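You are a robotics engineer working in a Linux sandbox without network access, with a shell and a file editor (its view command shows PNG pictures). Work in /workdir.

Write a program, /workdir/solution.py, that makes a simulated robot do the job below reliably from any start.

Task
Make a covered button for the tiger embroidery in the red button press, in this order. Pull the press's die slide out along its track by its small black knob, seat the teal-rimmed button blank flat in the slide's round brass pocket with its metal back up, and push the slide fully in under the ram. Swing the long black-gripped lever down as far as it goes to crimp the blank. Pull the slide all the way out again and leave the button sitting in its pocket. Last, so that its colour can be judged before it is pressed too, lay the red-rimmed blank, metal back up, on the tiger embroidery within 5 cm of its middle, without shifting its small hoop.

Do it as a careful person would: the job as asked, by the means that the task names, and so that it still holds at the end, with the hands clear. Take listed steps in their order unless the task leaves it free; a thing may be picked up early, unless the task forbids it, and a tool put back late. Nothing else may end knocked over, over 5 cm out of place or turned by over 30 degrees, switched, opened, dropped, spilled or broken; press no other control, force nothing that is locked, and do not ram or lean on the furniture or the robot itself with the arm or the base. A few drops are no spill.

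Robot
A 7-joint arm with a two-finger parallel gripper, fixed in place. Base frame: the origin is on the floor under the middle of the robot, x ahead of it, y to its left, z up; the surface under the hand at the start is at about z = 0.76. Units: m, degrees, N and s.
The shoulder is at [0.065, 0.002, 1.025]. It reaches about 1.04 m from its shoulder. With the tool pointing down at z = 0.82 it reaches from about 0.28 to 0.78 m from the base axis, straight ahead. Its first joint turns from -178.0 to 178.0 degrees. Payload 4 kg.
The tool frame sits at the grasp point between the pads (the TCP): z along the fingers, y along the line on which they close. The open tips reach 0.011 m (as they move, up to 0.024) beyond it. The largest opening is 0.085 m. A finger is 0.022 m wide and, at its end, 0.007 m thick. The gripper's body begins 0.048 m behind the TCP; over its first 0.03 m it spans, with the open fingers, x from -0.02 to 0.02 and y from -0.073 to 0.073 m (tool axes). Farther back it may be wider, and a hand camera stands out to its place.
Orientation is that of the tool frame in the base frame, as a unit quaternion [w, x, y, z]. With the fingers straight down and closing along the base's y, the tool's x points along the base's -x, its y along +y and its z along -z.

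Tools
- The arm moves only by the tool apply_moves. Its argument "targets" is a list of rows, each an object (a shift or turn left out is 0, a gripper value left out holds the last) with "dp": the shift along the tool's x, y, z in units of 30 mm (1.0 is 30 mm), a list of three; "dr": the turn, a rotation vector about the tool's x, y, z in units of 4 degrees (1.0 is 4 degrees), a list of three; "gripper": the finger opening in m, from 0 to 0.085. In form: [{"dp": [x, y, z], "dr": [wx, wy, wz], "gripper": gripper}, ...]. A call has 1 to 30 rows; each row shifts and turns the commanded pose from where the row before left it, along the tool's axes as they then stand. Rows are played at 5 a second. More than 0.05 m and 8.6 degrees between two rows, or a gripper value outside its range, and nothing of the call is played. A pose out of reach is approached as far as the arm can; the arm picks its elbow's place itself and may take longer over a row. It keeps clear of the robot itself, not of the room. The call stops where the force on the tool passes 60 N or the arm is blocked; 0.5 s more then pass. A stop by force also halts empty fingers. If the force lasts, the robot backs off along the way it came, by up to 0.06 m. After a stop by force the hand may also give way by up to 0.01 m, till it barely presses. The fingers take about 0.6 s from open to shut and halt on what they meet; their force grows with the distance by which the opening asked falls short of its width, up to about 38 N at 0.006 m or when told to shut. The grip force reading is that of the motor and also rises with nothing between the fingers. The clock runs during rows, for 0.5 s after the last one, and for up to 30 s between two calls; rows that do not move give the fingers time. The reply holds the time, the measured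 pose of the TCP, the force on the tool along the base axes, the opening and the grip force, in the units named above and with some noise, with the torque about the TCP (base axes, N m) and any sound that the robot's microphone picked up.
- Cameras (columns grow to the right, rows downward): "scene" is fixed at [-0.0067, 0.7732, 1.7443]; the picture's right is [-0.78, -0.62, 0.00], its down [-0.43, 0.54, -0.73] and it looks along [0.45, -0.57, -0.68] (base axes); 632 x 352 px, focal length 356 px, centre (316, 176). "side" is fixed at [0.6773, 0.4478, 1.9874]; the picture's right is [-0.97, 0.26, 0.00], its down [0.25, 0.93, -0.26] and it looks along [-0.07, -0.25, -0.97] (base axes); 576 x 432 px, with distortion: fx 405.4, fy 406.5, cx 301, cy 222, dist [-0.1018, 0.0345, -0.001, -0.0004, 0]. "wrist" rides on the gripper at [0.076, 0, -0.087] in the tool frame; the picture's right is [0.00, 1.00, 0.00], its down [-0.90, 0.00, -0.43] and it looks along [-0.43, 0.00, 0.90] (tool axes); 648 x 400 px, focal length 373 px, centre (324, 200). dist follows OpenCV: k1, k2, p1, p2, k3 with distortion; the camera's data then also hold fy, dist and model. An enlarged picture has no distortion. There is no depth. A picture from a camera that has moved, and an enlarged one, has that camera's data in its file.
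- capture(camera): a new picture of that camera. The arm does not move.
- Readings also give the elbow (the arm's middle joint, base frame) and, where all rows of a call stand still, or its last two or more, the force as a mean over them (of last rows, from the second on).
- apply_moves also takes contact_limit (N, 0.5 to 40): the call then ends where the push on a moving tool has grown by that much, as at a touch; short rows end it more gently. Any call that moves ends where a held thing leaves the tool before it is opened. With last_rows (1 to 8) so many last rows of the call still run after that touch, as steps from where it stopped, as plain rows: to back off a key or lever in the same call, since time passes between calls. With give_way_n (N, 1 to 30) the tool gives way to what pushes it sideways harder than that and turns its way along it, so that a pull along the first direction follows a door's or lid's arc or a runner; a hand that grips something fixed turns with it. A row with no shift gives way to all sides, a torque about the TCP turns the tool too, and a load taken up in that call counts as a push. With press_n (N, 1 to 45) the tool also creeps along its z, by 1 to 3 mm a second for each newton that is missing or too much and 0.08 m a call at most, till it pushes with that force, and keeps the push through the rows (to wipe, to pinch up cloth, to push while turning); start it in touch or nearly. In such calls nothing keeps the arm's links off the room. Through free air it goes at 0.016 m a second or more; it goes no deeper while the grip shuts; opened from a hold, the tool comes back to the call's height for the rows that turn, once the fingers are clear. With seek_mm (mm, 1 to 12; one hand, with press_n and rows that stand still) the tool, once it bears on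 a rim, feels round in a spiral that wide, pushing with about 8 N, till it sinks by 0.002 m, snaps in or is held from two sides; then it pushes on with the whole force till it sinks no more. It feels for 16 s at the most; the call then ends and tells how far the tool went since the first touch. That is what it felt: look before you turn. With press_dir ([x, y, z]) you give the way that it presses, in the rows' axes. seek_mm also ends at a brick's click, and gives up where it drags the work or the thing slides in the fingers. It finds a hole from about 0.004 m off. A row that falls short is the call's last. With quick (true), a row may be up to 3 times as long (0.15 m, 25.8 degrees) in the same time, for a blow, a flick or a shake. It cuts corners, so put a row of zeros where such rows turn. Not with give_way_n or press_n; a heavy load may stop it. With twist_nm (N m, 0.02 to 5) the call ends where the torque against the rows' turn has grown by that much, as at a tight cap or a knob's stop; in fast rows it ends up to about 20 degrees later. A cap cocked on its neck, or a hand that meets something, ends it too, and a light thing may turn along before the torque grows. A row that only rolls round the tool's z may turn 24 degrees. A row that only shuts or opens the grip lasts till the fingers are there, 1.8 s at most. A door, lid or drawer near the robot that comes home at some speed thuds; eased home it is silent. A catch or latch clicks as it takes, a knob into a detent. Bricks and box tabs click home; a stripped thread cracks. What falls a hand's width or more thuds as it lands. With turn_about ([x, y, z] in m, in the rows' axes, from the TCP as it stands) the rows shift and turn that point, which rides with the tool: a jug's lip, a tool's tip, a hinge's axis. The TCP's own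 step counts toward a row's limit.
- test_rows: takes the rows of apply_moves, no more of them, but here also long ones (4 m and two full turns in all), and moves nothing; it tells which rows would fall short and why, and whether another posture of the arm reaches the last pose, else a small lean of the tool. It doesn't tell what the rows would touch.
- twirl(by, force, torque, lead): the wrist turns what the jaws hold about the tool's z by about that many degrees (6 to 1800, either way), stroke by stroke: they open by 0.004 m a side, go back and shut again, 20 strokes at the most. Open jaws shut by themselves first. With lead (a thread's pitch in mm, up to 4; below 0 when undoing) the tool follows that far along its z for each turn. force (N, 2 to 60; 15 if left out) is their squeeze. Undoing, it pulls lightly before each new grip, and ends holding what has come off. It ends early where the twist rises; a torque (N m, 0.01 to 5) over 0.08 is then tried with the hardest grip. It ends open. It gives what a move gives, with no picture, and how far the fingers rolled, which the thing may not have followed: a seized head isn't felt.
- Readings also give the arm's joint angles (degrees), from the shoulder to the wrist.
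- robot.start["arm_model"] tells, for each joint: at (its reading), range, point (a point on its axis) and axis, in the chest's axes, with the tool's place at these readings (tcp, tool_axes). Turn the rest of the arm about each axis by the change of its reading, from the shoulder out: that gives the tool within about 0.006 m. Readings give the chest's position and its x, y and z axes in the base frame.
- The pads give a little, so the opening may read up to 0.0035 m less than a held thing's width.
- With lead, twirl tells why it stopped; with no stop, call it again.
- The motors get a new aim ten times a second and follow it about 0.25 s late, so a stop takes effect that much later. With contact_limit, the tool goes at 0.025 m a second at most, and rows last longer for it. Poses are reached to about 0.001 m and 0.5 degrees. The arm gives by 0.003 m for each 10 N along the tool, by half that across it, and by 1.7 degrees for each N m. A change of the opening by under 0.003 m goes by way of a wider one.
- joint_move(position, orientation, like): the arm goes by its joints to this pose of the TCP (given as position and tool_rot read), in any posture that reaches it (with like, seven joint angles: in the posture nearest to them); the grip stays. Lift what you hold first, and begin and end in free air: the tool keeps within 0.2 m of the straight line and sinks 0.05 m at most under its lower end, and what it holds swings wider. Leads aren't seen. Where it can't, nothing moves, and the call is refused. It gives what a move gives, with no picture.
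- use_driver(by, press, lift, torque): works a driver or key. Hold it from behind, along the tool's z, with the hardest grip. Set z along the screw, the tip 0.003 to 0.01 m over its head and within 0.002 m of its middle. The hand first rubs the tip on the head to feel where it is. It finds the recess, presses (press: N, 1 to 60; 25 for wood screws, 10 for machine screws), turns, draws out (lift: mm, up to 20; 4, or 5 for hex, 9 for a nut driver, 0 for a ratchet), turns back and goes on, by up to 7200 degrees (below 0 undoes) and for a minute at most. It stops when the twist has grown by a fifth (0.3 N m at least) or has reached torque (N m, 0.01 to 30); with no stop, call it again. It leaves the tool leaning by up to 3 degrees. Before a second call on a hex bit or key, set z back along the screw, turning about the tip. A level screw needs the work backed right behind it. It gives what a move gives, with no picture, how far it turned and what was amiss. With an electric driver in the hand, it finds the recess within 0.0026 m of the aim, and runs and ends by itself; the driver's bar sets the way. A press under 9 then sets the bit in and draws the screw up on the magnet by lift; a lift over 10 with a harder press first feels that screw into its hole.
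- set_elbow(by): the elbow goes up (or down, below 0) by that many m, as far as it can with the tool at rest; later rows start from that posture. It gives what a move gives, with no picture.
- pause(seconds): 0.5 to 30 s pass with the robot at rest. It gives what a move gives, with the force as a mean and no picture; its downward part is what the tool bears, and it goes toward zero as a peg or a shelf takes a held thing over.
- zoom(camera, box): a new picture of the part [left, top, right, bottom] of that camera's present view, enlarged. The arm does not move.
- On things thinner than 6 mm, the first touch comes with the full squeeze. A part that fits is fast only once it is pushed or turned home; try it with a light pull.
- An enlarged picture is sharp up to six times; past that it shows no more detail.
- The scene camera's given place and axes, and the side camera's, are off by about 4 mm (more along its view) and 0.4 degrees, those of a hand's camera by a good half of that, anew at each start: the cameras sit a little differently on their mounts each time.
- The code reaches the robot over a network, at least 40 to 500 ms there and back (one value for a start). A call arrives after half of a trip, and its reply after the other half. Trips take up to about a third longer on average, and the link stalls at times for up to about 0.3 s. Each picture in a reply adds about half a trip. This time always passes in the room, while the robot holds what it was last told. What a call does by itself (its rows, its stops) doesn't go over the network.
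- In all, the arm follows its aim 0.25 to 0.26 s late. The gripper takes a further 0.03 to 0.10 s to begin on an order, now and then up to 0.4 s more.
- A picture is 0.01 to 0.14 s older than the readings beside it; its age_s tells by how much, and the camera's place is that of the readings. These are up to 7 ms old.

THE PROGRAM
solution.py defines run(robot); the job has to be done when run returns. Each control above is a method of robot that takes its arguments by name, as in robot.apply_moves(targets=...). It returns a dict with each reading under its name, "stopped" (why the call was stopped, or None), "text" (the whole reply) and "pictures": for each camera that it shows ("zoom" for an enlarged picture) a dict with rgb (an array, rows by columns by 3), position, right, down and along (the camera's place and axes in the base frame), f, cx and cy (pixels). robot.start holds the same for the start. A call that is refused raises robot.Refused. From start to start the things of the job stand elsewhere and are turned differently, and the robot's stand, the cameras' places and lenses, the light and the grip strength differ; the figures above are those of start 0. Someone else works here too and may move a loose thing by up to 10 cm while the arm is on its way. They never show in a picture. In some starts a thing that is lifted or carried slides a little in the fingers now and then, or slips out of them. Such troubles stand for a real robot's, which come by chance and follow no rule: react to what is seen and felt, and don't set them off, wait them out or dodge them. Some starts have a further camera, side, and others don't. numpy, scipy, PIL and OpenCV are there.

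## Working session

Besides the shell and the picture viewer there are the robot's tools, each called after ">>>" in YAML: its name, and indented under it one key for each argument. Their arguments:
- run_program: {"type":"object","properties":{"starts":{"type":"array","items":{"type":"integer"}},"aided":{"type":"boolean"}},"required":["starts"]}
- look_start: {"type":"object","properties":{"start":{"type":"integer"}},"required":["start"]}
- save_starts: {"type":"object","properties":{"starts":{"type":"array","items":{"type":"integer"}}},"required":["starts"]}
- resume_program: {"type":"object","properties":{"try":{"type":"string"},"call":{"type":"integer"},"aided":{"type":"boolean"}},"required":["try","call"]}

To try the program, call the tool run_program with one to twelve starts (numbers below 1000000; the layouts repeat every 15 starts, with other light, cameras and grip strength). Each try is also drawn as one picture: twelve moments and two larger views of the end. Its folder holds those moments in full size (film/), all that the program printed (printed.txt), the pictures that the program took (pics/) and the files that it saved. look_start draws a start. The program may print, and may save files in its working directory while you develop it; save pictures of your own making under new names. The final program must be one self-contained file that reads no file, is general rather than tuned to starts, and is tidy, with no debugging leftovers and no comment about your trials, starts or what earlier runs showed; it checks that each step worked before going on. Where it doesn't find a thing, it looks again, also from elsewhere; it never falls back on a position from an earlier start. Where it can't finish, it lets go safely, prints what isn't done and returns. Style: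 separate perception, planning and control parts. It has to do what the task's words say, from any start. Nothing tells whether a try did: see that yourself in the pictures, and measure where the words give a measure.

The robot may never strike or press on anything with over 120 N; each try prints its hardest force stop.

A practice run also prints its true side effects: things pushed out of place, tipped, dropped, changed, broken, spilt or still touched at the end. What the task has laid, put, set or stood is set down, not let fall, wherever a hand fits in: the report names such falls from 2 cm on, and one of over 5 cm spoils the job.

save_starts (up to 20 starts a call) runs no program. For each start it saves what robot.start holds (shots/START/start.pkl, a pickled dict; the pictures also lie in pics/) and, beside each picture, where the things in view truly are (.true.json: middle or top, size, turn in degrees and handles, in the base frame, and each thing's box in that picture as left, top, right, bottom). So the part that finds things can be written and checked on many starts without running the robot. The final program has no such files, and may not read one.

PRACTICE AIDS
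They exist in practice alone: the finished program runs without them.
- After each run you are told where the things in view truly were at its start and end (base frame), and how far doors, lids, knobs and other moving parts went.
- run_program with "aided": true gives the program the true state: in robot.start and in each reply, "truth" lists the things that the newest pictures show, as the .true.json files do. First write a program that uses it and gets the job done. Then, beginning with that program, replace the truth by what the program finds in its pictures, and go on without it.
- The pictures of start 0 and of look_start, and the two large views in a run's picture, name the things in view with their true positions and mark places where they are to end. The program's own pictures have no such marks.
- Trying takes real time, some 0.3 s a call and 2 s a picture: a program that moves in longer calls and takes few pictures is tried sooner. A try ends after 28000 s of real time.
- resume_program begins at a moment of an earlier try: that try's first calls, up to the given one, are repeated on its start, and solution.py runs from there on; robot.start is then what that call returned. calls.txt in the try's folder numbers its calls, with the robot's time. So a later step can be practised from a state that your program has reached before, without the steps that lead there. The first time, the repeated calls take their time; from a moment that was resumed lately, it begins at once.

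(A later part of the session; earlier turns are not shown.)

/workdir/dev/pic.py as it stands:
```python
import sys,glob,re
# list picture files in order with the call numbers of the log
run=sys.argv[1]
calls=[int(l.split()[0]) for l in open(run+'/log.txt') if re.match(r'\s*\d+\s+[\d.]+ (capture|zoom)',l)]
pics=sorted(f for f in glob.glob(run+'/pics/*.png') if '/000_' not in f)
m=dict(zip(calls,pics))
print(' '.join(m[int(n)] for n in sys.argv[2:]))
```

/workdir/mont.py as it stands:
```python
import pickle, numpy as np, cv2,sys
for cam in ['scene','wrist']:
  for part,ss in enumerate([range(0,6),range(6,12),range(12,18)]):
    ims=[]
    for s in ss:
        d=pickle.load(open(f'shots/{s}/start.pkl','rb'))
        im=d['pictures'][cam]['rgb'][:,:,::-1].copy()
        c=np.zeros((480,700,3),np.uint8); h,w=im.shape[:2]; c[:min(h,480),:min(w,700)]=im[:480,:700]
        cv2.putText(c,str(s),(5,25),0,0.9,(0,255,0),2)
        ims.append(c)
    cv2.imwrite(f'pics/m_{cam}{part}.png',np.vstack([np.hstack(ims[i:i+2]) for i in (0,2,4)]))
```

```bash
cd /workdir; sed -n 200,430p src/h_*; cat dev/winder.py dev/hooks.py
```

```text
        if state != "button":
            raise JobError("there is no crimped button in the pocket")

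    # The blanks

    def look_down_on(self, colour):
        """The blank where it lies now, a picture of that place from above, and whether something overhangs it."""
        self.fresh = {}
        for _ in range(4):
            place = self.place_of(colour)
            view = self.eye.look() if self.go_to_view(blank_views(self.press, place)) else None
            blank = view and self.confirm_blank(view, colour, [place])
            if blank:
                self.places[colour], self.fresh[colour] = blank.foot, blank
                if apart(blank.foot, place) < 0.04:
                    return blank, view, False
                self.note(view)
            elif view and colour in self.fresh:
                return self.fresh[colour], view, True
            else:
                self.look_again(colour)
        raise JobError(f"the {colour} blank is not where it was seen")

    def make_ready(self, colour):
        """See to it that a blank lies in the open, metal back up; returns it, and the room round it."""
        for _ in range(3):
            self.arm.open_to(WIDE_OPEN)
            blank, view, overhung = self.look_down_on(colour)
            self.arm.open_to(HALF_OPEN)
            self.handled.add(colour)
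            free_space = FreeSpace(view, blank, self.overviews)
            if not (blank.askew or overhung) or self.press.covers(blank.foot):
                return blank, free_space
            self.bring_out(colour, blank, free_space, overhung)
        raise JobError(f"the {colour} blank stays askew")

    def bring_out(self, colour, blank, free_space, overhung):
        """Take a blank that is askew or overhung to a bare place, where it settles metal back up."""
        arm, foot = self.arm, floor_under(blank.back, self.places.get("hoop"))
        tilt = MOST_TILT if overhung else RIGHTING_TILT
        options = grasp_options(free_space, foot, blank.normal, tilt, arm.pose, self.tried, overhung)
        hover, grasp = self.go(options, f"the {colour} blank")
        self.tried.append(heading_of(grasp.R))
        if not self.lower_fingers(grasp, 0.022) and blank.tilt > 90 and len(self.tried) < 3:
            raise JobError("the fingers met something beside the blank")
        arm.shut_on(2 * BLANK_RADIUS)
        if not arm.grips():
            raise JobError(f"the fingers missed the {colour} blank")
        self.held, self.colour, self.tried = blank.held_by(arm.pose), colour, []
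        self.source = self.source or arm.pose
        arm.move([hover], 0.01)
        _, low = self.go(righting_options(free_space, blank, arm.pose, tilt), "a bare place")
        arm.feel(low, 2.5, 0.003)
        self.release(floor_under(arm.pose.p))

    def pick_up(self, colour, berth, onward):
        """Take a blank from wherever it lies, in a hold with which the arm can follow the onward leg to a berth."""
        arm, press, tilt = self.arm, self.press, np.clip(berth.tilt, 15, 25)
        blank, free_space = self.make_ready(colour)
        if press.covers(blank.foot):
            leg = grasp_leg(blank.foot, press.heading, tilt)
            options = in_order([[before_press(press, leg[0].R), *leg]])
        else:
            options = [(cost, [leg, onward(blank.held_by(leg[-1]), berth)])
                       for cost, (leg,) in grasp_options(free_space, blank.foot, UP, tilt, arm.pose, self.tried)]
        *approach, grasp = self.go(options, f"the {colour} blank")
        arm.move(approach[1:], 0.015)
        view = self.eye.zoom(blank.back, 0.06)
        seen = find_blank(view, colour, blank.back)
        if seen is None or apart(seen.back, blank.back) > 0.015:
            raise JobError(f"the {colour} blank is no longer where it was")
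        self.tried.append(heading_of(grasp.R))
        blank = grounded(view, seen, self.places.get("hoop"), 0.006)
        showed = self.close_on(colour, blank, heading_of(grasp.R), tilt)
        if self.source is None or not press.covers(blank.foot):
            self.source = arm.pose
        arm.move(approach[::-1], 0.01)
        if not (showed or self.check_hold()):
            raise JobError(f"the {colour} blank is not to be seen in the fingers")
        self.tried = []

    def lower_fingers(self, grasp, clearance):
        """Go down to a grasp, gently over the last clearance; tells whether the fingers got there."""
        arm, above = self.arm, shifted(grasp, clearance * UP)
        arm.move([above], 0.005, contact_limit=4)
        arm.settle(above)
        if arm.feel(grasp, 3, 0.003):
            return arm.pose.p[2] < grasp.p[2] + 0.0018
        arm.settle(grasp)
        return True

    def close_on(self, colour, blank, heading, tilt):
        """Lower the fingers round a blank, shut them, and see how they hold it; tells whether it showed."""
        arm = self.arm
        opening, grasps = grasps_for(blank, heading, tilt, self.press.pocket(self.travel))
        arm.open_to(opening)
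        if not any(self.lower_fingers(grasp, 0.014) for grasp in grasps):
            raise JobError("the fingers met something beside the blank")
        if not arm.shut_on(2 * BLANK_RADIUS):
            raise JobError(f"the fingers missed the {colour} blank")
        view = self.eye.zoom(blank.back, 0.04)
        seen = find_blank(view, colour, blank.back)
        if seen:
            blank = at_level(view, seen, blank.back[2])._replace(normal=blank.normal)
        self.held, self.colour = blank.held_by(arm.pose), colour
        return bool(seen)

    def check_hold(self):
        """See where the blank sits in the fingers now; tells whether it showed."""
        expected = self.held.carried_to(self.arm.pose)
        view = self.eye.zoom(expected.back, 0.045)
        seen = find_blank(view, self.colour, expected.back)
        if not self.arm.holds(2 * BLANK_RADIUS):
            raise JobError(f"the {self.colour} blank has slipped")
        if seen:
            unmoved = at_level(view, seen, expected.back[2])._replace(normal=expected.normal)
            moved = apart(unmoved.back, expected.back) > 0.001 or seen.normal @ expected.normal < np.cos(np.radians(6))
            self.held = (seen if moved else unmoved).held_by(self.arm.pose)
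        return bool(seen)

    def set_down(self, berth, clearance):
        """Lower the held blank to a berth, gently over the last clearance and only until a touch, and let go."""
        arm, seen = self.arm, self.check_hold()
        for height in (0.025, clearance):
            arm.move([shifted(laying_pose(self.held, berth), height * UP)], 0.005, contact_limit=4)
            seen |= self.check_hold()
        if not seen:
            raise JobError(f"the {self.colour} blank is not to be seen in the fingers")
        laying = laying_pose(self.held, berth)
        arm.settle(shifted(laying, clearance * UP))
        arm.feel(at_height(arm.pose, laying.p[2]), 2.5, 0.001)
        self.release(berth.foot)

    def release(self, place):
        self.arm.open_to(HALF_OPEN)
        self.places[self.colour], self.held = place, None
        self.arm.move([shifted(self.arm.pose, HOVER * UP)], 0.01)

    def seat_blank(self):
        if self.travel is None or self.travel < SLIDE_TRAVEL - 0.004:
            self.move_slide(SLIDE_TRAVEL)
        press = self.press
        berth = berth_at(self.arm.kinematics, press.pocket(SLIDE_TRAVEL), press.heading)
        self.pick_up("teal", berth, partial(pocket_leg, press))
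        _, hover, _ = self.go(in_order([pocket_leg(press, self.held, berth)]), "the pocket")
        self.arm.move([hover], 0.015)
        view = self.eye.look()
        self.refine_press(view)
        self.travel = slide_travel(view, self.press) or self.travel
        self.set_down(berth._replace(foot=self.press.pocket(self.travel)), POCKET_RIM - POCKET_FLOOR + 0.004)
        if not self.pocket_state():
            self.stand_back()
            self.look_at_slide()
            if not self.pocket_state():
                raise JobError("the teal blank does not lie flat in the pocket")

    def come_to_hoop(self):
        """Bring the held blank over the hoop; returns the place on it where the blank is to lie."""
        for _ in range(4):
            hoop = self.place_of("hoop")
            berths = hoop_berths(self.arm.kinematics, hoop)
            self.go(in_order(hoop_leg(self.held, berth) for berth in berths), "the hoop")
            view = self.eye.look()
            seen = spot_hoop(view)
            if seen is None:
                self.look_again("hoop")
                continue
            self.places["hoop"] = seen
            if apart(seen, hoop) < 0.025:
                return spot_tail(view, seen)
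        raise JobError("the hoop is not where it was seen")

    def lay_blank(self):
        arm = self.arm
        self.pick_up("red", hoop_berths(arm.kinematics, self.place_of("hoop"))[0], hoop_leg)
        foot, lookout = self.come_to_hoop(), arm.pose
        berth = berth_at(arm.kinematics, foot + RELEASE_GAP * UP, heading_of(lookout.R))
        arm.move([shifted(laying_pose(self.held, berth), HOVER * UP)], 0.015)
        self.set_down(berth, 0.006)
        blank = find_blank(self.eye.zoom(foot, 0.07), "red", foot + BACK_HEIGHT * UP)
        arm.move([lookout])
        hoop = spot_hoop(self.eye.look())
        if blank is None:
            blank = self.look_down_on("red")[0]
        if hoop is None:
            self.look_again("hoop")
        else:
            self.places["hoop"] = hoop
        if blank.askew or apart(blank.back, self.place_of("hoop")) > 0.038:
            raise JobError("the red blank does not lie on the embroidery")

    # After a mishap, and at the end

    def stand_back(self):
        self.arm.play(way_out(self.arm.pose, self.press), 0.015)

    def let_go(self):
        """Empty the hand and bring it clear. A blank goes back to where it came from, or else straight down."""
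        arm = self.arm
        if self.held and arm.grips():
            self.stand_back()
            with suppress(JobError):
                arm.reach(in_order([[shifted(self.source, HOVER * UP), self.source]]), self.press)
        if self.held and arm.grips():
            arm.feel(at_height(arm.pose, self.source.p[2]), 2.5, 0.003)
        if self.held:
            self.places[self.colour], self.held = floor_under(arm.pose.p), None
        if arm.grips() or arm.readings["opening"] < HALF_OPEN - 0.002:
            arm.open_to(max(HALF_OPEN, min(arm.readings["opening"] + 0.01, WIDE_OPEN)))
        self.stand_back()


def run(robot):
    job = Job(robot)
    steps = job.steps()
    while steps and job.setbacks < MOST_SETBACKS:
        name, step = steps[0]
        try:
            step()
            print(f"Done: {name}.")
            steps, job.setbacks = steps[1:], 0
        except JobError as error:
            print(f"Setback ({name}): {error}.")
            job.setbacks += 1
            job.let_go()
    job.stand_back()
    for name, _ in steps:
        print(f"Not done: {name}.")

# ---- forced releases over the winder; the job ends once the teal blank is seated ----
_steps0 = Job.steps
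Job.steps = lambda self: _steps0(self)[:3]
_pick = Job.pick_up
_state = {'left': 2, 'armed': None, 'rng': None}
def _pick_and_arm(self, colour, berth, onward):
    _state['rng'] = _state['rng'] or np.random.default_rng(int(self.arm.readings['time'] * 10))
    _pick(self, colour, berth, onward)
    if _state['left']:
        _state['left'] -= 1; _state['armed'] = self.press
Job.pick_up = _pick_and_arm
_move = Arm.move
def _dropping(self, poses, step=0.03, **k):
    press = _state['armed']
    if press and len(poses) >= 9:
        _state['armed'] = None
        x = -0.295 + _state['rng'].uniform(-0.075, 0.05); y = _state['rng'].uniform(-0.06, 0.12)
        way = subdivide(self.pose, poses, 0.01, 7.0)
        near = min(range(1, len(way)), key=lambda i: apart(way[i].p, press.at([x, y, 0])) + 5 * max(0, 0.925 - way[i].p[2]))
        _move(self, way[:near:3] + [way[near]], 0.04)
        self.open_to(0.04); self.call('pause', seconds=1)
        LOG('   FORCED DROP'); raise JobError('forced')
    return _move(self, poses, step, **k)
Arm.move = _dropping
_print = print
def print(*a):
    if 'forced' in a[0]: LOG('>>', *a)
    else: _print(*a)


# ---- development hooks ----
import builtins as _b, time as _t
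np.set_printoptions(suppress=True, precision=1, linewidth=220)
_log = open('log.txt', 'w')
def LOG(*a): _b.print(*a, file=_log, flush=True)
def print(*a):
    LOG('>>', *a)
    if not a[0].startswith('Done'): _b.print(*a)
_call = Arm.call
_n = [0]; TRUTH = []
def _logged(self, control, **k):
    self.readings.pop('heard', None); r = _call(self, control, **k); _n[0] += 1
    ex = {a: b for a, b in k.items() if a not in ('targets', 'camera', 'position', 'orientation', 'like')}
    if 'targets' in k: ex['n'] = len(k['targets']); ex.update({'g': t['gripper'] for t in k['targets'] if 'gripper' in t})
    LOG('%3d %5.1f %s' % (_n[0], r['time'], control[:7]), ex, np.array(r['position']) * 1000, 'F', r['ft_force'], 'o', r['opening'], r['finger_force'], (r['stopped'] or '')[:130].replace('the force on the tool changed by as much as was asked; the commanded pose now lies on the row', 'TOUCH'), *[(a, b) for a, b in r.items() if 'sound' in a or 'hear' in a])
    if control in ('capture', 'zoom') and 'truth' in r:
        LOG('      truth', *['%s %s%s;' % (t['name'][:3], [round(1000 * x) for x in t['centre']], ' t%d' % t['tilt'] if t.get('tilt') else '') for t in r['truth'] if t['name'] in ('button blank', 'tiger embroidery hoop')])
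        TRUTH.append((_n[0], r['truth']))
        import pickle; pickle.dump(TRUTH, open('truth.pkl', 'wb'))
    return r
Arm.call = _logged
def _show(v):
    if isinstance(v, Blank): return 'Blank%s tilt %.1f' % (v.back * 1000, v.tilt)
    if isinstance(v, Berth): return 'Berth%s %.0f %d' % (v.foot * 1000, v.heading, v.tilt)
    if isinstance(v, Press): return 'Press%s %.2f' % (v.origin * 1000, v.heading)
    if isinstance(v, np.ndarray): return str(v * 1000) if v.shape != (6,) else '%s %s' % (v[:3] * 1000, np.round(v[3:] * 100))
    if isinstance(v, float): return '%.4f' % v
    if isinstance(v, (list, tuple)): return '[' + ', '.join(_show(x) for x in v[:4]) + ']'
    return str(v)
def _wrap(name):
    f = globals()[name]
    def g(*a, **k):
        v = f(*a, **k); LOG('      ', name, *[x for x in a if isinstance(x, str)], _show(v)); return v
    globals()[name] = g
for _name in ('spot_press', 'spot_hoop', 'spot_blanks', 'spot_faces', 'find_face', 'spot_tail', 'find_blank', 'grounded', 'fit_press', 'slide_travel', 'berth_at', 'lever_angle', 'is_crimped'): _wrap(_name)
_choose = choose_route
def choose_route(kin, joints, options, press, barred):
    t0 = _t.time(); options = list(options); v = _choose(kin, joints, options, press, barred)
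    if 20 < len(options) < 100: LOG('       costs', ' '.join('%d:%.1f' % (heading_of(o[1][0][0].R), o[0]) for o in options[::3]))
    LOG('       route', None if v is None else ('cost %.2f' % v[0].cost, v[0].posture, 'option', [i for i, o in enumerate(options) if o[1] is v[1]], 'heading %.0f' % heading_of(v[1][0][0].R)), '%.1fs' % (_t.time() - t0), 'q', joints, *(['BARRED', len(barred)] if barred else []))
    return v

_check = Job.check_hold
def _ch(self):
    before = self.held; r = _check(self)
    LOG('       held', before.back * 1000, before.normal * 100, '->', self.held.back * 1000, self.held.normal * 100); return r
Job.check_hold = _ch
```

```bash
cd /workdir; awk '$1+0>=135 || f{f=1; print}' runs/040_start124/log.txt | cut -c1-230 | head -150; cat runs/040_start124/printed.txt; ls runs/040_start124 runs/040_start124/pics | head -80
```

```text
135 228.7 apply_m {'n': 1, 'g': 0.04} [ 605.8 -225.9  832.9] F [0.1, 0.2, 0.0] o 0.0401 0.0 
136 230.7 apply_m {'contact_limit': 4, 'n': 7} [ 607.6 -228.8  798.1] F [0.5, -0.1, -0.1] o 0.0401 0.0 
137 231.5 apply_m {'n': 1} [ 607.3 -227.2  799.6] F [0.7, -0.7, 0.6] o 0.0401 0.0 
138 233.2 apply_m {'contact_limit': 3, 'n': 5} [ 608.6 -227.4  786.2] F [0.8, 0.2, 0.0] o 0.0401 0.0 
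139 234.0 apply_m {'n': 1} [ 608.6 -227.4  786.2] F [0.0, 0.6, -0.8] o 0.0401 0.0 
140 234.8 apply_m {'n': 1} [ 607.7 -227.5  786.3] F [0.4, 0.3, 0.0] o 0.0401 0.0 
141 236.6 apply_m {'n': 3, 'g': 0.0} [ 607.6 -227.5  786.4] F [-0.1, -0.2, 0.4] o 0.0287 26.4 
142 236.6 zoom {'box': [228, 203, 419, 322]} [ 607.6 -227.5  786.4] F [-0.1, -0.2, 0.4] o 0.0287 26.4 
      truth but [607, -225, 767]; but [368, 261, 767]; tig [538, 439, 767]; but [695, 10, 767];
       find_blank teal Blank[ 607.3 -226.4  769.9] tilt 3.2
143 238.6 apply_m {'n': 5} [ 608.9 -227.5  831.7] F [0.3, 0.2, -0.1] o 0.0287 26.8 
       route ('cost 0.00', None, 'option', [0], 'heading -0') 0.0s q [ -8.3  64.7  55.2  57.6 -56.   91.7 -25.9]
144 242.1 apply_m {'n': 20} [ 635.7 -170.7  935.6] F [1.0, 1.4, -0.2] o 0.0001 19.9 stopped in row 15: the held thing left the tool; the commanded pose is now the measured one ('heard', 'thud')
>> Setback (seat the teal blank in the pocket): the arm was stopped (stopped in row 15: the held thing left the tool; the commanded pose is now the measured one).
145 243.3 apply_m {'n': 1, 'g': 0.04} [ 635.3 -171.1  934.8] F [0.0, -0.6, 0.2] o 0.0399 0.1 
146 245.0 apply_m {'n': 5} [ 624.3 -178.7  983.1] F [-0.3, -0.2, 1.2] o 0.0399 0.0 
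       berth_at Berth[ 729.8 -140.7  785.2] -0 5
147 246.2 apply_m {'n': 1, 'g': 0.085} [ 624.3 -178.8  982.7] F [-0.9, 0.0, 0.4] o 0.0852 0.1 
       route ('cost 0.00', None, 'option', [0], 'heading -105') 0.0s q [  7.7  49.3  71.4  72.  -61.2  89.  -87.3]
148 252.9 apply_m {'n': 30} [ 642.6 -142.1  997.4] F [1.2, -0.4, -0.1] o 0.0852 0.0 
149 254.3 apply_m {'n': 4} [ 644.3 -138.8  999.1] F [-0.2, 0.3, 0.4] o 0.0852 0.1 
150 254.3 capture {} [ 644.3 -138.8  999.1] F [-0.2, 0.3, 0.4] o 0.0852 0.1 
      truth but [651, -204, 762] t180; but [368, 261, 767]; tig [538, 439, 767]; but [695, 10, 767];
       spot_blanks teal []
151 254.3 zoom {'box': [255, 156, 393, 241]} [ 644.3 -138.8  999.1] F [-0.2, 0.3, 0.4] o 0.0852 0.1 
      truth but [651, -204, 762] t180; but [368, 261, 767]; tig [538, 439, 767]; but [695, 10, 767];
       find_blank teal None
       spot_faces teal [[ 651.4 -202.2  769. ]]
152 254.3 zoom {'box': [280, 186, 418, 271]} [ 644.3 -138.8  999.1] F [-0.2, 0.3, 0.4] o 0.0852 0.1 
      truth but [651, -204, 762] t180; but [368, 261, 767]; tig [538, 439, 767]; but [695, 10, 767];
       find_face teal Blank[ 650.3 -203.3  760. ] tilt 180.0
153 256.2 apply_m {'n': 1, 'g': 0.04} [ 645.1 -138.   999.5] F [0.1, -0.4, 0.2] o 0.0403 0.0 
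       costs -180:12.6 -165:13.3 -150:10.7 -135:11.0 -119:6.9 -105:9.1 -89:19.9 -75:23.6 -59:19.0 -45:13.6 -30:11.9 -15:5.2 0:4.5 15:2.6 30:0.8 45:0.7 59:0.6 75:1.3 90:4.0 105:7.0 120:11.3 135:20.1 150:21.5 165:16.4
       route ('cost 0.08', None, 'option', [44], 'heading 40') 0.1s q [ -6.   45.1  31.6  52.1 -31.5  90.5 105.5]
154 263.2 apply_m {'n': 30} [ 644.4 -201.4  935.2] F [-0.5, 0.4, -0.3] o 0.0403 0.0 
155 265.2 apply_m {'n': 6} [ 643.9 -207.6  830.7] F [0.1, -0.5, -0.1] o 0.0403 0.1 
156 266.9 apply_m {'contact_limit': 4, 'n': 5} [ 646.9 -208.5  809.1] F [0.6, 1.1, -0.1] o 0.0403 0.1 
157 267.7 apply_m {'n': 1} [ 646.5 -207.   809.4] F [0.3, 0.2, 1.4] o 0.0403 0.1 
158 268.6 apply_m {'n': 1} [ 646.6 -207.   808.3] F [-0.6, -0.2, -0.4] o 0.0403 0.0 
159 269.4 apply_m {'n': 1} [ 646.6 -207.   808.4] F [0.5, -0.2, -0.4] o 0.0403 0.0 
160 271.6 apply_m {'contact_limit': 3, 'n': 8} [ 645.1 -206.5  786.9] F [0.4, 1.1, -0.8] o 0.0403 0.1 
161 272.4 apply_m {'n': 1} [ 645.6 -207.4  786.9] F [-0.1, 0.0, -0.2] o 0.0403 0.0 
162 274.1 apply_m {'n': 3, 'g': 0.0} [ 645.6 -207.4  786.8] F [-0.4, 0.5, 0.0] o 0.0155 27.2 
163 275.7 apply_m {'n': 5} [ 645.6 -207.5  831.9] F [-0.2, -0.2, 0.0] o 0.0155 27.0 
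       route ('cost 1.18', array([ 4.2, 11.7, 34.2, 85. , -6.6, 85.3, 39.8]), 'option', [263], 'heading -170') 1.0s q [ -3.1  59.1  56.3  79.5 -74.3  75.9 -67.6]
164 280.0 apply_m {'n': 12} [ 428.7 -136.6 1100.5] F [0.1, -0.8, -0.1] o 0.0155 26.4 
165 286.8 joint_m {} [ 423.6 -150.7 1100.4] F [-0.3, 0.3, 0.0] o 0.0155 26.8 
166 291.6 apply_m {'n': 21} [ 723.5 -260.2  804.8] F [0.1, -0.3, -0.6] o 0.014 27.1 
167 294.2 apply_m {'contact_limit': 2.5, 'n': 15} [ 725.5 -259.3  783.2] F [1.1, -2.7, 0.1] o 0.014 26.7 stopped in row 10: TOUCH's line, as far al
168 295.2 apply_m {'n': 1, 'g': 0.04} [ 725.7 -257.3  783.5] F [-0.3, -0.4, 0.7] o 0.0398 0.1  ('heard', 'thud, thud')
169 296.8 apply_m {'n': 5} [ 724.6 -258.6  827.5] F [0.1, 0.6, -0.3] o 0.0398 0.1 
170 298.1 apply_m {'n': 1, 'g': 0.085} [ 724.8 -258.6  827.9] F [0.5, -0.2, 0.7] o 0.0849 0.0 
       route ('cost 0.00', None, 'option', [2], 'heading -60') 0.2s q [ -34.    57.8    6.2   95.7 -118.1   51.4  151.1]
171 304.6 apply_m {'n': 28} [ 604.4  -50.8 1092.1] F [0.4, 0.3, 0.7] o 0.0849 0.0 
172 304.6 capture {} [ 604.4  -50.8 1092.1] F [0.4, 0.3, 0.7] o 0.0849 0.0 
      truth but [429, -115, 7]; but [368, 261, 767]; tig [538, 439, 767]; but [695, 10, 767];
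       spot_blanks teal []
173 304.6 zoom {'box': [269, 166, 377, 232]} [ 604.4  -50.8 1092.1] F [0.4, 0.3, 0.7] o 0.0849 0.0 
      truth but [429, -115, 7]; but [368, 261, 767]; tig [538, 439, 767]; but [695, 10, 767];
       find_blank teal None
       spot_faces teal []
       route ('cost 0.00', None, 'option', [2], 'heading -60') 0.1s q [ 13.6  27.4  20.9  65.1   2.9  80.6 124.6]
174 308.6 apply_m {'n': 10} [ 603.5  -50.5 1090.6] F [-0.6, 0.0, 0.6] o 0.0849 0.1 
175 308.6 capture {} [ 603.5  -50.5 1090.6] F [-0.6, 0.0, 0.6] o 0.0849 0.1 
      truth but [429, -115, 7]; but [368, 261, 767]; tig [538, 439, 767]; but [695, 10, 767];
       spot_blanks teal []
       spot_faces teal []
       route ('cost 1.28', array([ -27.2,   11.3,    0.1,   83.8,   -0. ,   84.9, -152.4]), 'option', [0], 'heading 0') 0.1s q [ 13.7  27.3  20.8  65.5   2.9  80.3 124.4]
176 312.3 apply_m {'n': 10} [ 448.8  -37.3 1098.6] F [0.4, -0.6, -0.1] o 0.0849 0.1 
177 326.5 joint_m {} [ 412.3 -179.6 1100.1] F [-0.4, 0.2, -0.2] o 0.0849 0.0 
178 329.2 apply_m {'n': 10} [ 594.9 -260.7 1041.6] F [0.8, -0.4, -0.4] o 0.0849 0.0 
179 329.2 capture {} [ 594.9 -260.7 1041.6] F [0.8, -0.4, -0.4] o 0.0849 0.0 
      truth but [429, -115, 7]; but [368, 261, 767]; tig [538, 439, 767]; but [695, 10, 767];
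       spot_blanks teal []
       spot_faces teal []
       route ('cost 1.70', array([ 32.1,  14.7,  58.8,  86. , -12.6,  86.4, 127.1]), 'option', [0], 'heading -80') 0.2s q [ -26.8   37.8    1.3   53.4   -3.3   84.7 -151.7]
180 332.9 apply_m {'n': 10} [ 412.4 -178.9 1099.7] F [0.1, 0.5, -0.1] o 0.0849 0.1 
181 347.5 joint_m {} [ 442.4  -83.1 1099.3] F [0.6, -0.1, 0.2] o 0.0849 0.2 
182 350.2 apply_m {'n': 10} [ 701.  -130.7 1042.6] F [-0.5, 0.4, -0.1] o 0.0849 0.1 
183 350.2 capture {} [ 701.  -130.7 1042.6] F [-0.5, 0.4, -0.1] o 0.0849 0.1 
      truth but [429, -115, 7]; but [368, 261, 767]; tig [538, 439, 767]; but [695, 10, 767];
       spot_blanks teal []
       spot_faces teal []
       route None 0.0s q [ -1.9  55.3  43.2  22.4 -31.7 105.  119.6]
       route None 0.0s q [ -1.9  55.3  43.2  22.4 -31.7 105.  119.6]
       route ('cost 0.35', None, 'option', [0], 'heading 120') 0.0s q [ -1.9  55.3  43.2  22.4 -31.7 105.  119.6]
184 357.0 apply_m {'n': 26} [ 225.7 -386.1 1318.2] F [0.7, -0.2, 0.7] o 0.0849 0.0 
185 357.0 capture {} [ 225.7 -386.1 1318.2] F [0.7, -0.2, 0.7] o 0.0849 0.0 
      truth but [429, -115, 7]; but [368, 261, 767]; tig [538, 439, 767];
       spot_blanks teal []
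       spot_faces teal []
       route ('cost 0.00', None, 'option', [0], 'heading 160') 0.0s q [  0.  -12.5  51.4  71.5  13.3  82.2  -3.9]
186 361.1 apply_m {'n': 10} [ 425.7 -156.6 1319.8] F [-1.2, 0.0, 0.0] o 0.0849 0.0 
187 361.1 capture {} [ 425.7 -156.6 1319.8] F [-1.2, 0.0, 0.0] o 0.0849 0.0 
      truth but [429, -115, 7]; but [368, 261, 767]; tig [538, 439, 767];
       spot_blanks teal []
       spot_faces teal []
       route ('cost 0.00', None, 'option', [0], 'heading -160') 0.0s q [11.2 -9.9 26.9 72.9  6.4 82.3 -2.7]
188 365.4 apply_m {'n': 10} [ 421.3  155.8 1318.9] F [-0.5, 0.2, 0.2] o 0.0849 0.1 
189 365.4 capture {} [ 421.3  155.8 1318.9] F [-0.5, 0.2, 0.2] o 0.0849 0.1 
      truth but [429, -115, 7]; but [368, 261, 767]; tig [538, 439, 767];
       spot_blanks teal []
       spot_faces teal []
       route ('cost 0.00', None, 'option', [0], 'heading -120') 0.0s q [27.7 -8.1  2.  72.4  3.1 82.6 -4.9]
190 369.6 apply_m {'n': 10} [ 225.4  391.4 1318.7] F [0.0, 1.4, -0.2] o 0.0849 0.0 
191 369.6 capture {} [ 225.4  391.4 1318.7] F [0.0, 1.4, -0.2] o 0.0849 0.0 
      truth but [429, -115, 7]; but [368, 261, 767]; tig [538, 439, 767];
       spot_blanks teal []
       spot_faces teal [[824.1 503.  769. ]]
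192 369.6 zoom {'box': [512, 14, 620, 81]} [ 225.4  391.4 1318.7] F [0.0, 1.4, -0.2] o 0.0849 0.0 
      truth but [429, -115, 7]; but [368, 261, 767]; tig [538, 439, 767];
       find_face teal None
       route ('cost 0.00', None, 'option', [0], 'heading -80') 0.0s q [ 44.2  -3.3 -24.3  67.9   3.7  82.4  -8.3]
193 374.2 apply_m {'n': 10} [ 159.9  400.2 1319.3] F [-0.4, -0.1, 0.6] o 0.0849 0.0 
194 374.2 capture {} [ 159.9  400.2 1319.3] F [-0.4, -0.1, 0.6] o 0.0849 0.0 
      truth but [429, -115, 7]; but [368, 261, 767]; tig [538, 439, 767];
       spot_blanks teal []
       spot_faces teal [[822.7 503.6 769. ]]
195 374.2 zoom {'box': [540, 47, 648, 114]} [ 159.9  400.2 1319.3] F [-0.4, -0.1, 0.6] o 0.0849 0.0 
      truth but [429, -115, 7]; but [368, 261, 767]; tig [538, 439, 767];
       find_face teal None
       route ('cost 0.00', None, 'option', [0], 'heading -75') 0.0s q [ 95.   -6.   11.2  70.8   9.8  82.5 -13.4]
196 377.0 apply_m {'n': 18} [ 160.6  400.2 1319.1] F [0.0, -0.2, 0.3] o 0.0849 0.0 
197 377.0 capture {} [ 160.6  400.2 1319.1] F [0.0, -0.2, 0.3] o 0.0849 0.0 
      truth but [429, -115, 7]; but [368, 261, 767]; tig [538, 439, 767];
       spot_blanks teal []
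       spot_faces teal [[822.8 503.3 769. ]]
198 377.0 zoom {'box': [540, 47, 648, 114]} [ 160.6  400.2 1319.1] F [0.0, -0.2, 0.3] o 0.0849 0.0 
      truth but [429, -115, 7]; but [368, 261, 767]; tig [538, 439, 767];
       find_face teal None
       route ('cost 0.00', None, 'option', [0], 'heading -105') 0.0s q [ 94.9  -6.   11.4  70.7   9.6  82.5 -13.3]
199 379.8 apply_m {'n': 10} [ 161.3  399.5 1319. ] F [0.8, 0.2, -1.8] o 0.0849 0.0 
200 379.8 capture {} [ 161.3  399.5 1319. ] F [0.8, 0.2, -1.8] o 0.0849 0.0 
      truth but [429, -115, 7]; but [368, 261, 767]; tig [538, 439, 767];
       spot_blanks teal []
       spot_faces teal [[823.4 504.2 769. ]]
201 379.8 zoom {'box': [540, 45, 648, 112]} [ 161.3  399.5 1319. ] F [0.8, 0.2, -1.8] o 0.0849 0.0 
      truth but [429, -115, 7]; but [368, 261, 767]; tig [538, 439, 767];
       find_face teal None
       route ('cost 0.00', None, 'option', [0], 'heading -135') 0.0s q [ 94.9  -6.1  11.4  70.8   9.5  82.5 -13.1]
202 382.7 apply_m {'n': 10} [ 160.6  399.1 1318.6] F [0.1, 0.6, 0.3] o 0.0849 0.0 
203 382.7 capture {} [ 160.6  399.1 1318.6] F [0.1, 0.6, 0.3] o 0.0849 0.0 
      truth but [429, -115, 7]; but [368, 261, 767]; tig [538, 439, 767];
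       spot_blanks teal []
       spot_faces teal [[822.6 503.7 769. ]]
204 382.7 zoom {'box': [540, 45, 648, 112]} [ 160.6  399.1 1318.6] F [0.1, 0.6, 0.3] o 0.0849 0.0 
      truth but [429, -115, 7]; but [368, 261, 767]; tig [538, 439, 767];
       find_face teal None
       route ('cost 0.00', None, 'option', [0], 'heading -165') 0.0s q [ 94.9  -6.1  11.3  71.    9.6  82.5 -13.3]
205 385.5 apply_m {'n': 18} [ 160.5  399.1 1318.7] F [0.0, 0.6, 0.2] o 0.0849 0.1 
Setback (seat the teal blank in the pocket): the teal blank is no longer where it was.
Setback (seat the teal blank in the pocket): the fingers were stopped (stopped in row 2: the force on the tool passed its limit at 60 N (the readings are from after the stop); the commanded pose is now the measured one).
Setback (seat the teal blank in the pocket): the arm was stopped (stopped in row 15: the held thing left the tool; the commanded pose is now the measured one).
Setback (seat the teal blank in the pocket): the teal blank is not to be seen.
Setback (seat the teal blank in the pocket): the teal blank is not to be seen.
Setback (seat the teal blank in the pocket): the teal blank is not to be seen.
Not done: seat the teal blank in the pocket.
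runs/040_start124:
calls.txt
film
film.png
log.txt
pics
printed.txt
solution.py
truth.pkl

runs/040_start124/pics:
000_scene.json
000_scene.png
000_side.json
000_side.png
000_wrist.json
000_wrist.png
003_wrist.json
003_wrist.png
006_wrist.json
006_wrist.png
007_zoom.json
007_zoom.png
010_wrist.json
010_wrist.png
011_zoom.json
011_zoom.png
015_wrist.json
015_wrist.png
017_wrist.json
017_wrist.png
020_wrist.json
020_wrist.png
022_wrist.json
022_wrist.png
042_wrist.json
042_wrist.png
047_wrist.json
047_wrist.png
048_zoom.json
048_zoom.png
052_zoom.json
052_zoom.png
057_wrist.json
057_wrist.png
058_zoom.json
058_zoom.png
062_zoom.json
062_zoom.png
070_zoom.json
070_zoom.png
081_wrist.json
081_wrist.png
082_zoom.json
082_zoom.png
084_wrist.json
084_wrist.png
085_zoom.json
085_zoom.png
089_zoom.json
089_zoom.png
098_zoom.json
098_zoom.png
108_wrist.json
108_wrist.png
109_zoom.json
109_zoom.png
110_zoom.json
110_zoom.png
111_zoom.json
111_zoom.png
125_wrist.json
125_wrist.png
126_zoom.json
126_zoom.png
127_zoom.json
127_zoom.png
151_wrist.json
151_wrist.png
152_zoom.json
```

```bash
cd /workdir; python3 dev/pic.py runs/040_start124 150 152 126 172; sed -n 1,400p runs/040_start124/log.txt | awk '$1+0>=78 && $1+0<135 {f=1} $1+0>=135{f=0} f' | cut -c1-220 | grep -v costs | head -120
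```

```text
 78 140.4 zoom {'box': [228, 204, 420, 323]} [ 584.7 -135.6  785.8] F [0.3, 0.3, -0.6] o 0.0286 26.1 
      truth but [583, -136, 767]; but [368, 261, 767]; tig [538, 439, 767]; but [695, 10, 767];
       find_blank teal Blank[ 584.5 -135.9  770.1] tilt 3.0
 79 142.3 apply_m {'n': 5} [ 585.2 -136.9  831.2] F [-0.2, 0.3, 0.2] o 0.0286 25.8 
       route ('cost 0.00', None, 'option', [0], 'heading -0') 0.0s q [ -0.4  56.   29.1  63.5 -19.7  80.3  22.2]
 80 143.8 apply_m {'n': 4} [ 585.2 -136.3  928.6] F [0.5, 0.0, -0.3] o 0.0286 25.7 
 81 144.8 apply_m {'n': 1, 'g': 0.04} [ 584.9 -136.7  928.3] F [-0.7, 0.3, 0.6] o 0.04 0.1  ('heard', 'thud')
 82 146.4 pause {'seconds': 1} [ 584.9 -136.7  928.4] F [-0.1, 0.3, -0.6] o 0.04 0.0 
   FORCED DROP
>> Setback (seat the teal blank in the pocket): forced.
 83 148.0 apply_m {'n': 5} [ 597.2 -137.3  978. ] F [0.3, 0.0, 0.0] o 0.04 0.0 
       berth_at Berth[ 729.8 -140.7  785.2] -0 5
 84 149.3 apply_m {'n': 1, 'g': 0.085} [ 597.2 -137.2  978. ] F [0.1, 0.5, 0.7] o 0.085 0.1 
       route ('cost 0.00', None, 'option', [0], 'heading 167') 0.0s q [ -2.7  51.   30.8  44.8 -18.3 103.   19.7]
 85 151.9 apply_m {'n': 10} [ 617.3 -144.4  999.7] F [0.2, -0.2, -0.6] o 0.085 0.1 
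 86 151.9 capture {} [ 617.3 -144.4  999.7] F [0.2, -0.2, -0.6] o 0.085 0.1 
      truth but [580, -100, 762] t180; but [368, 261, 767]; tig [538, 439, 767]; but [695, 10, 767];
       spot_blanks teal [[ 581.6 -101.6  769. ]]
 87 151.9 zoom {'box': [218, 170, 357, 256]} [ 617.3 -144.4  999.7] F [0.2, -0.2, -0.6] o 0.085 0.1 
      truth but [580, -100, 762] t180; but [368, 261, 767]; tig [538, 439, 767]; but [695, 10, 767];
       find_blank teal None
 88 151.9 zoom {'box': [255, 156, 392, 241]} [ 617.3 -144.4  999.7] F [0.2, -0.2, -0.6] o 0.085 0.1 
      truth but [580, -100, 762] t180; but [368, 261, 767]; tig [538, 439, 767]; but [695, 10, 767];
       find_blank teal None
       spot_faces teal [[ 580.1 -100.1  769. ]]
 89 151.9 zoom {'box': [216, 172, 356, 258]} [ 617.3 -144.4  999.7] F [0.2, -0.2, -0.6] o 0.085 0.1 
      truth but [580, -100, 762] t180; but [368, 261, 767]; tig [538, 439, 767]; but [695, 10, 767];
       find_face teal Blank[ 580.4 -100.5  760. ] tilt 180.0
 90 154.4 apply_m {'n': 1, 'g': 0.04} [ 617.1 -144.3  999.1] F [-0.3, -0.4, -0.3] o 0.0405 0.0 
       route ('cost 0.00', None, 'option', [4], 'heading -160') 0.0s q [  3.8  33.1  33.1  74.8 -21.2  67.5  16.8]
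 91 157.7 apply_m {'n': 12} [586.5 -97.9 831.8] F [0.0, 0.3, -0.4] o 0.0405 0.1 
 92 159.3 apply_m {'contact_limit': 4, 'n': 5} [585.2 -99.2 807.1] F [0.1, 0.1, 0.2] o 0.0405 0.1 
 93 160.2 apply_m {'n': 1} [585.9 -98.1 808.6] F [0.3, -0.1, -0.1] o 0.0405 0.1 
 94 162.4 apply_m {'contact_limit': 3, 'n': 8} [585.8 -98.6 787.9] F [-0.7, 0.3, -0.4] o 0.0405 0.1 
 95 163.2 apply_m {'n': 1} [585.7 -98.7 786.9] F [0.0, 0.1, -0.1] o 0.0405 0.1 
 96 164.5 apply_m {'n': 3, 'g': 0.0} [585.8 -97.1 787.3] F [-0.2, 0.4, -0.1] o 0.0287 4.2 stopped in row 2: the force on the tool passed its limit at 60 N (the readings are from after the stop); the commanded pose is now
>> Setback (seat the teal blank in the pocket): the fingers were stopped (stopped in row 2: the force on the tool passed its limit at 60 N (the readings are from after the stop); the commanded pose is now the measured on
 97 165.3 apply_m {'n': 1, 'g': 0.04} [586.2 -97.  787.6] F [-0.6, 0.1, -0.4] o 0.0402 0.1 
 98 168.4 apply_m {'n': 11} [605.7 -91.  930.8] F [1.0, 0.2, 0.1] o 0.0402 0.0 
       berth_at Berth[ 729.8 -140.7  785.2] -0 5
 99 169.6 apply_m {'n': 1, 'g': 0.085} [606.  -90.3 930.4] F [0.2, 0.1, -0.3] o 0.0853 0.1 
       route ('cost 0.00', None, 'option', [0], 'heading 80') 0.0s q [  3.7  58.   26.1  40.6  -8.9 104.7  34.4]
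100 175.5 apply_m {'n': 26} [ 574.8 -133.2 1006.6] F [-0.2, 0.2, 0.0] o 0.0853 0.0 
101 175.5 capture {} [ 574.8 -133.2 1006.6] F [-0.2, 0.2, 0.0] o 0.0853 0.0 
      truth but [575, -101, 762] t180; but [368, 261, 767]; tig [538, 439, 767]; but [695, 10, 767];
       spot_blanks teal []
102 175.5 zoom {'box': [255, 156, 393, 242]} [ 574.8 -133.2 1006.6] F [-0.2, 0.2, 0.0] o 0.0853 0.0 
      truth but [575, -101, 762] t180; but [368, 261, 767]; tig [538, 439, 767]; but [695, 10, 767];
       find_blank teal None
       spot_faces teal [[ 575.9 -102.8  769. ]]
103 175.5 zoom {'box': [259, 153, 398, 239]} [ 574.8 -133.2 1006.6] F [-0.2, 0.2, 0.0] o 0.0853 0.0 
      truth but [575, -101, 762] t180; but [368, 261, 767]; tig [538, 439, 767]; but [695, 10, 767];
       find_face teal Blank[ 575.5 -102.1  760. ] tilt 180.0
104 177.5 apply_m {'n': 1, 'g': 0.04} [ 574.8 -133.3 1006.7] F [-0.3, 0.1, 0.0] o 0.0405 0.1 
       route ('cost 0.03', None, 'option', [0], 'heading -180') 0.0s q [ 20.6  40.   58.2  72.3 -24.1  80.7 -67. ]
105 182.4 apply_m {'n': 20} [ 579.8 -101.2  831.7] F [0.4, 0.6, 1.2] o 0.0405 0.2 
106 184.0 apply_m {'contact_limit': 4, 'n': 5} [ 581.4 -104.3  808.7] F [0.8, -0.3, 0.5] o 0.0405 0.1 
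107 184.9 apply_m {'n': 1} [ 582.2 -103.6  809. ] F [-0.2, 0.0, -0.5] o 0.0405 0.1 
108 185.7 apply_m {'n': 1} [ 581.2 -102.8  808.8] F [0.3, 0.1, -0.5] o 0.0405 0.1 
109 186.5 apply_m {'n': 1} [ 581.2 -102.9  808.9] F [0.6, -0.5, -0.3] o 0.0405 0.0 
110 188.8 apply_m {'contact_limit': 3, 'n': 8} [ 582.  -101.2  786. ] F [0.8, -0.7, -0.2] o 0.0405 0.0 
111 189.6 apply_m {'n': 1} [ 582.  -101.2  786.3] F [0.2, 0.8, -0.1] o 0.0405 0.1 
112 190.4 apply_m {'n': 1} [ 582.1 -102.9  786.6] F [0.1, 0.4, 0.1] o 0.0405 0.0 
113 191.3 apply_m {'n': 1} [ 581.1 -102.   786.3] F [0.5, 0.4, -0.3] o 0.0405 0.1 
114 192.7 apply_m {'n': 3, 'g': 0.0} [ 581.3 -102.1  786.4] F [0.8, 0.3, 0.5] o 0.0269 25.4 
115 194.3 apply_m {'n': 5} [ 581.4 -101.4  832. ] F [0.2, 0.3, -0.2] o 0.0269 24.9 
       route ('cost 0.01', None, 'option', [188], 'heading -120') 0.1s q [  1.   61.3  26.6  53.2 -16.1  92.6  20.2]
116 199.8 apply_m {'n': 23} [ 614.5 -224.5  806.2] F [-0.2, 0.1, 0.3] o 0.0269 25.0 
117 202.7 apply_m {'contact_limit': 2.5, 'n': 16} [ 612.9 -224.2  781.4] F [1.1, 0.7, 0.2] o 0.0269 25.4 stopped in row 11: TOUCH's line, as far al
118 203.7 apply_m {'n': 1, 'g': 0.04} [ 613.1 -223.9  781.1] F [0.7, -0.8, 0.0] o 0.0407 0.1 
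119 205.4 apply_m {'n': 5} [ 613.2 -224.2  826.1] F [-0.4, -0.1, -0.3] o 0.0407 0.0 
120 206.6 apply_m {'n': 1, 'g': 0.085} [ 613.2 -224.2  825.8] F [-0.7, 0.3, 0.4] o 0.0846 0.0 
       route ('cost 0.00', None, 'option', [0], 'heading 70') 0.0s q [-53.4  69.4 -11.6  63.7 -48.9  79.  131.6]
121 213.4 apply_m {'n': 30} [ 602.1 -250.7  987.4] F [-0.3, -0.7, 0.0] o 0.0846 0.1 
122 215.2 apply_m {'n': 6} [ 600.6 -256.1  997.8] F [0.7, 0.2, -0.3] o 0.0846 0.1 
123 215.2 capture {} [ 600.6 -256.1  997.8] F [0.7, 0.2, -0.3] o 0.0846 0.1 
      truth but [607, -225, 767]; but [368, 261, 767]; tig [538, 439, 767]; but [695, 10, 767];
       spot_blanks teal [[ 607.2 -226.6  769. ]]
124 215.2 zoom {'box': [257, 154, 399, 242]} [ 600.6 -256.1  997.8] F [0.7, 0.2, -0.3] o 0.0846 0.1 
      truth but [607, -225, 767]; but [368, 261, 767]; tig [538, 439, 767]; but [695, 10, 767];
       find_blank teal None
125 215.2 zoom {'box': [254, 157, 392, 242]} [ 600.6 -256.1  997.8] F [0.7, 0.2, -0.3] o 0.0846 0.1 
      truth but [607, -225, 767]; but [368, 261, 767]; tig [538, 439, 767]; but [695, 10, 767];
       find_blank teal None
       spot_faces teal []
       route ('cost 0.00', None, 'option', [2], 'heading 20') 0.0s q [  5.4  55.   74.8  55.4 -44.3  93.8 -61.1]
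126 219.0 apply_m {'n': 10} [ 385.7 -305.5 1092.2] F [-0.2, 0.0, 0.4] o 0.0846 0.1 
127 219.0 capture {} [ 385.7 -305.5 1092.2] F [-0.2, 0.0, 0.4] o 0.0846 0.1 
      truth but [607, -225, 767]; but [368, 261, 767]; tig [538, 439, 767];
       spot_blanks teal [[ 605.7 -226.8  769. ]]
128 219.0 zoom {'box': [271, 166, 379, 233]} [ 385.7 -305.5 1092.2] F [-0.2, 0.0, 0.4] o 0.0846 0.1 
      truth but [607, -225, 767]; but [368, 261, 767]; tig [538, 439, 767];
       find_blank teal Blank[ 601.6 -228.3  775.2] tilt 0.7
       grounded Blank[ 606.5 -226.6  769. ] tilt 0.0
       route ('cost 0.00', None, 'option', [0], 'heading 70') 0.0s q [ -1.1  33.   89.5  85.2 -47.5  97.6 -73.6]
129 222.5 apply_m {'n': 10} [ 595.6 -256.6  997.1] F [-0.2, -0.2, 0.2] o 0.0846 0.1 
130 222.5 capture {} [ 595.6 -256.6  997.1] F [-0.2, -0.2, 0.2] o 0.0846 0.1 
      truth but [607, -225, 767]; but [368, 261, 767]; tig [538, 439, 767]; but [695, 10, 767];
       spot_blanks teal [[ 607.5 -226.8  769. ]]
131 222.5 zoom {'box': [252, 156, 394, 244]} [ 595.6 -256.6  997.1] F [-0.2, -0.2, 0.2] o 0.0846 0.1 
      truth but [607, -225, 767]; but [368, 261, 767]; tig [538, 439, 767]; but [695, 10, 767];
       find_blank teal Blank[ 607.4 -226.7  772.5] tilt 2.2
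       grounded Blank[ 607.8 -225.7  769. ] tilt 0.0
132 224.3 apply_m {'n': 1, 'g': 0.04} [ 595.4 -256.8  997.7] F [0.4, 0.2, -0.3] o 0.0401 0.2 
       route ('cost 0.00', None, 'option', [56], 'heading 100') 0.0s q [  5.8  54.5  74.9  57.  -44.1  93.1 -60.6]
133 227.6 apply_m {'n': 12} [ 605.7 -226.1  832.4] F [0.5, 0.6, 0.0] o 0.0401 0.0 
134 227.6 zoom {'box': [205, 105, 433, 245]} [ 605.7 -226.1  832.4] F [0.5, 0.6, 0.0] o 0.0401 0.0 
      truth but [607, -225, 767]; but [368, 261, 767]; tig [538, 439, 767]; but [695, 10, 767];
       find_blank teal Blank[ 607.4 -225.9  769.8] tilt 2.2
       grounded Blank[ 607.3 -225.3  769. ] tilt 0.0Traceback (most recent call last):
  File "/workdir/dev/pic.py", line 7, in <module>
    print(' '.join(m[int(n)] for n in sys.argv[2:]))
          ~~~~~~~~^^^^^^^^^^^^^^^^^^^^^^^^^^^^^^^^^
  File "/workdir/dev/pic.py", line 7, in <genexpr>
    print(' '.join(m[int(n)] for n in sys.argv[2:]))
                   ~^^^^^^^^
KeyError: 126
```

```bash
cd /workdir; cat dev/pic.py dev/mont.py; P=$(python3 dev/pic.py runs/040_start124 150 152 127 172); echo $P; python3 dev/mont.py 2 1 $P
```

```text
import sys,glob,re
# list picture files in order with the call numbers of the log
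run=sys.argv[1]
calls=[int(l.split()[0]) for l in open(run+'/log.txt') if re.match(r'\s*\d+\s+[\d.]+ (capture|zoom)',l)]
pics=sorted(f for f in glob.glob(run+'/pics/*.png') if '/000_' not in f)
m=dict(zip(calls,pics))
print(' '.join(m[int(n)] for n in sys.argv[2:]))
import cv2,numpy as np,sys
def mont(fs,out,cols=2,scale=1.0,label=True):
    ims=[]
    for f in fs:
        im=cv2.imread(f) if isinstance(f,str) else f
        if scale!=1: im=cv2.resize(im,None,fx=scale,fy=scale,interpolation=cv2.INTER_AREA)
        im=im.copy()
        if label and isinstance(f,str): cv2.putText(im,f.split('/')[-1][:-4],(3,14),0,0.45,(0,255,0),1)
        ims.append(im)
    H=max(i.shape[0] for i in ims); W=max(i.shape[1] for i in ims)
    rows=(len(ims)+cols-1)//cols
    c=np.zeros((H*rows,W*cols,3),np.uint8)
    for n,im in enumerate(ims): c[n//cols*H:n//cols*H+im.shape[0],n%cols*W:n%cols*W+im.shape[1]]=im
    cv2.imwrite(out,c)
if __name__=='__main__':
    mont(sys.argv[3:],'pics/a.png',int(sys.argv[1]),float(sys.argv[2]))
runs/040_start124/pics/180_wrist.png runs/040_start124/pics/182_zoom.png runs/040_start124/pics/155_wrist.png runs/040_start124/pics/206_wrist.png
```

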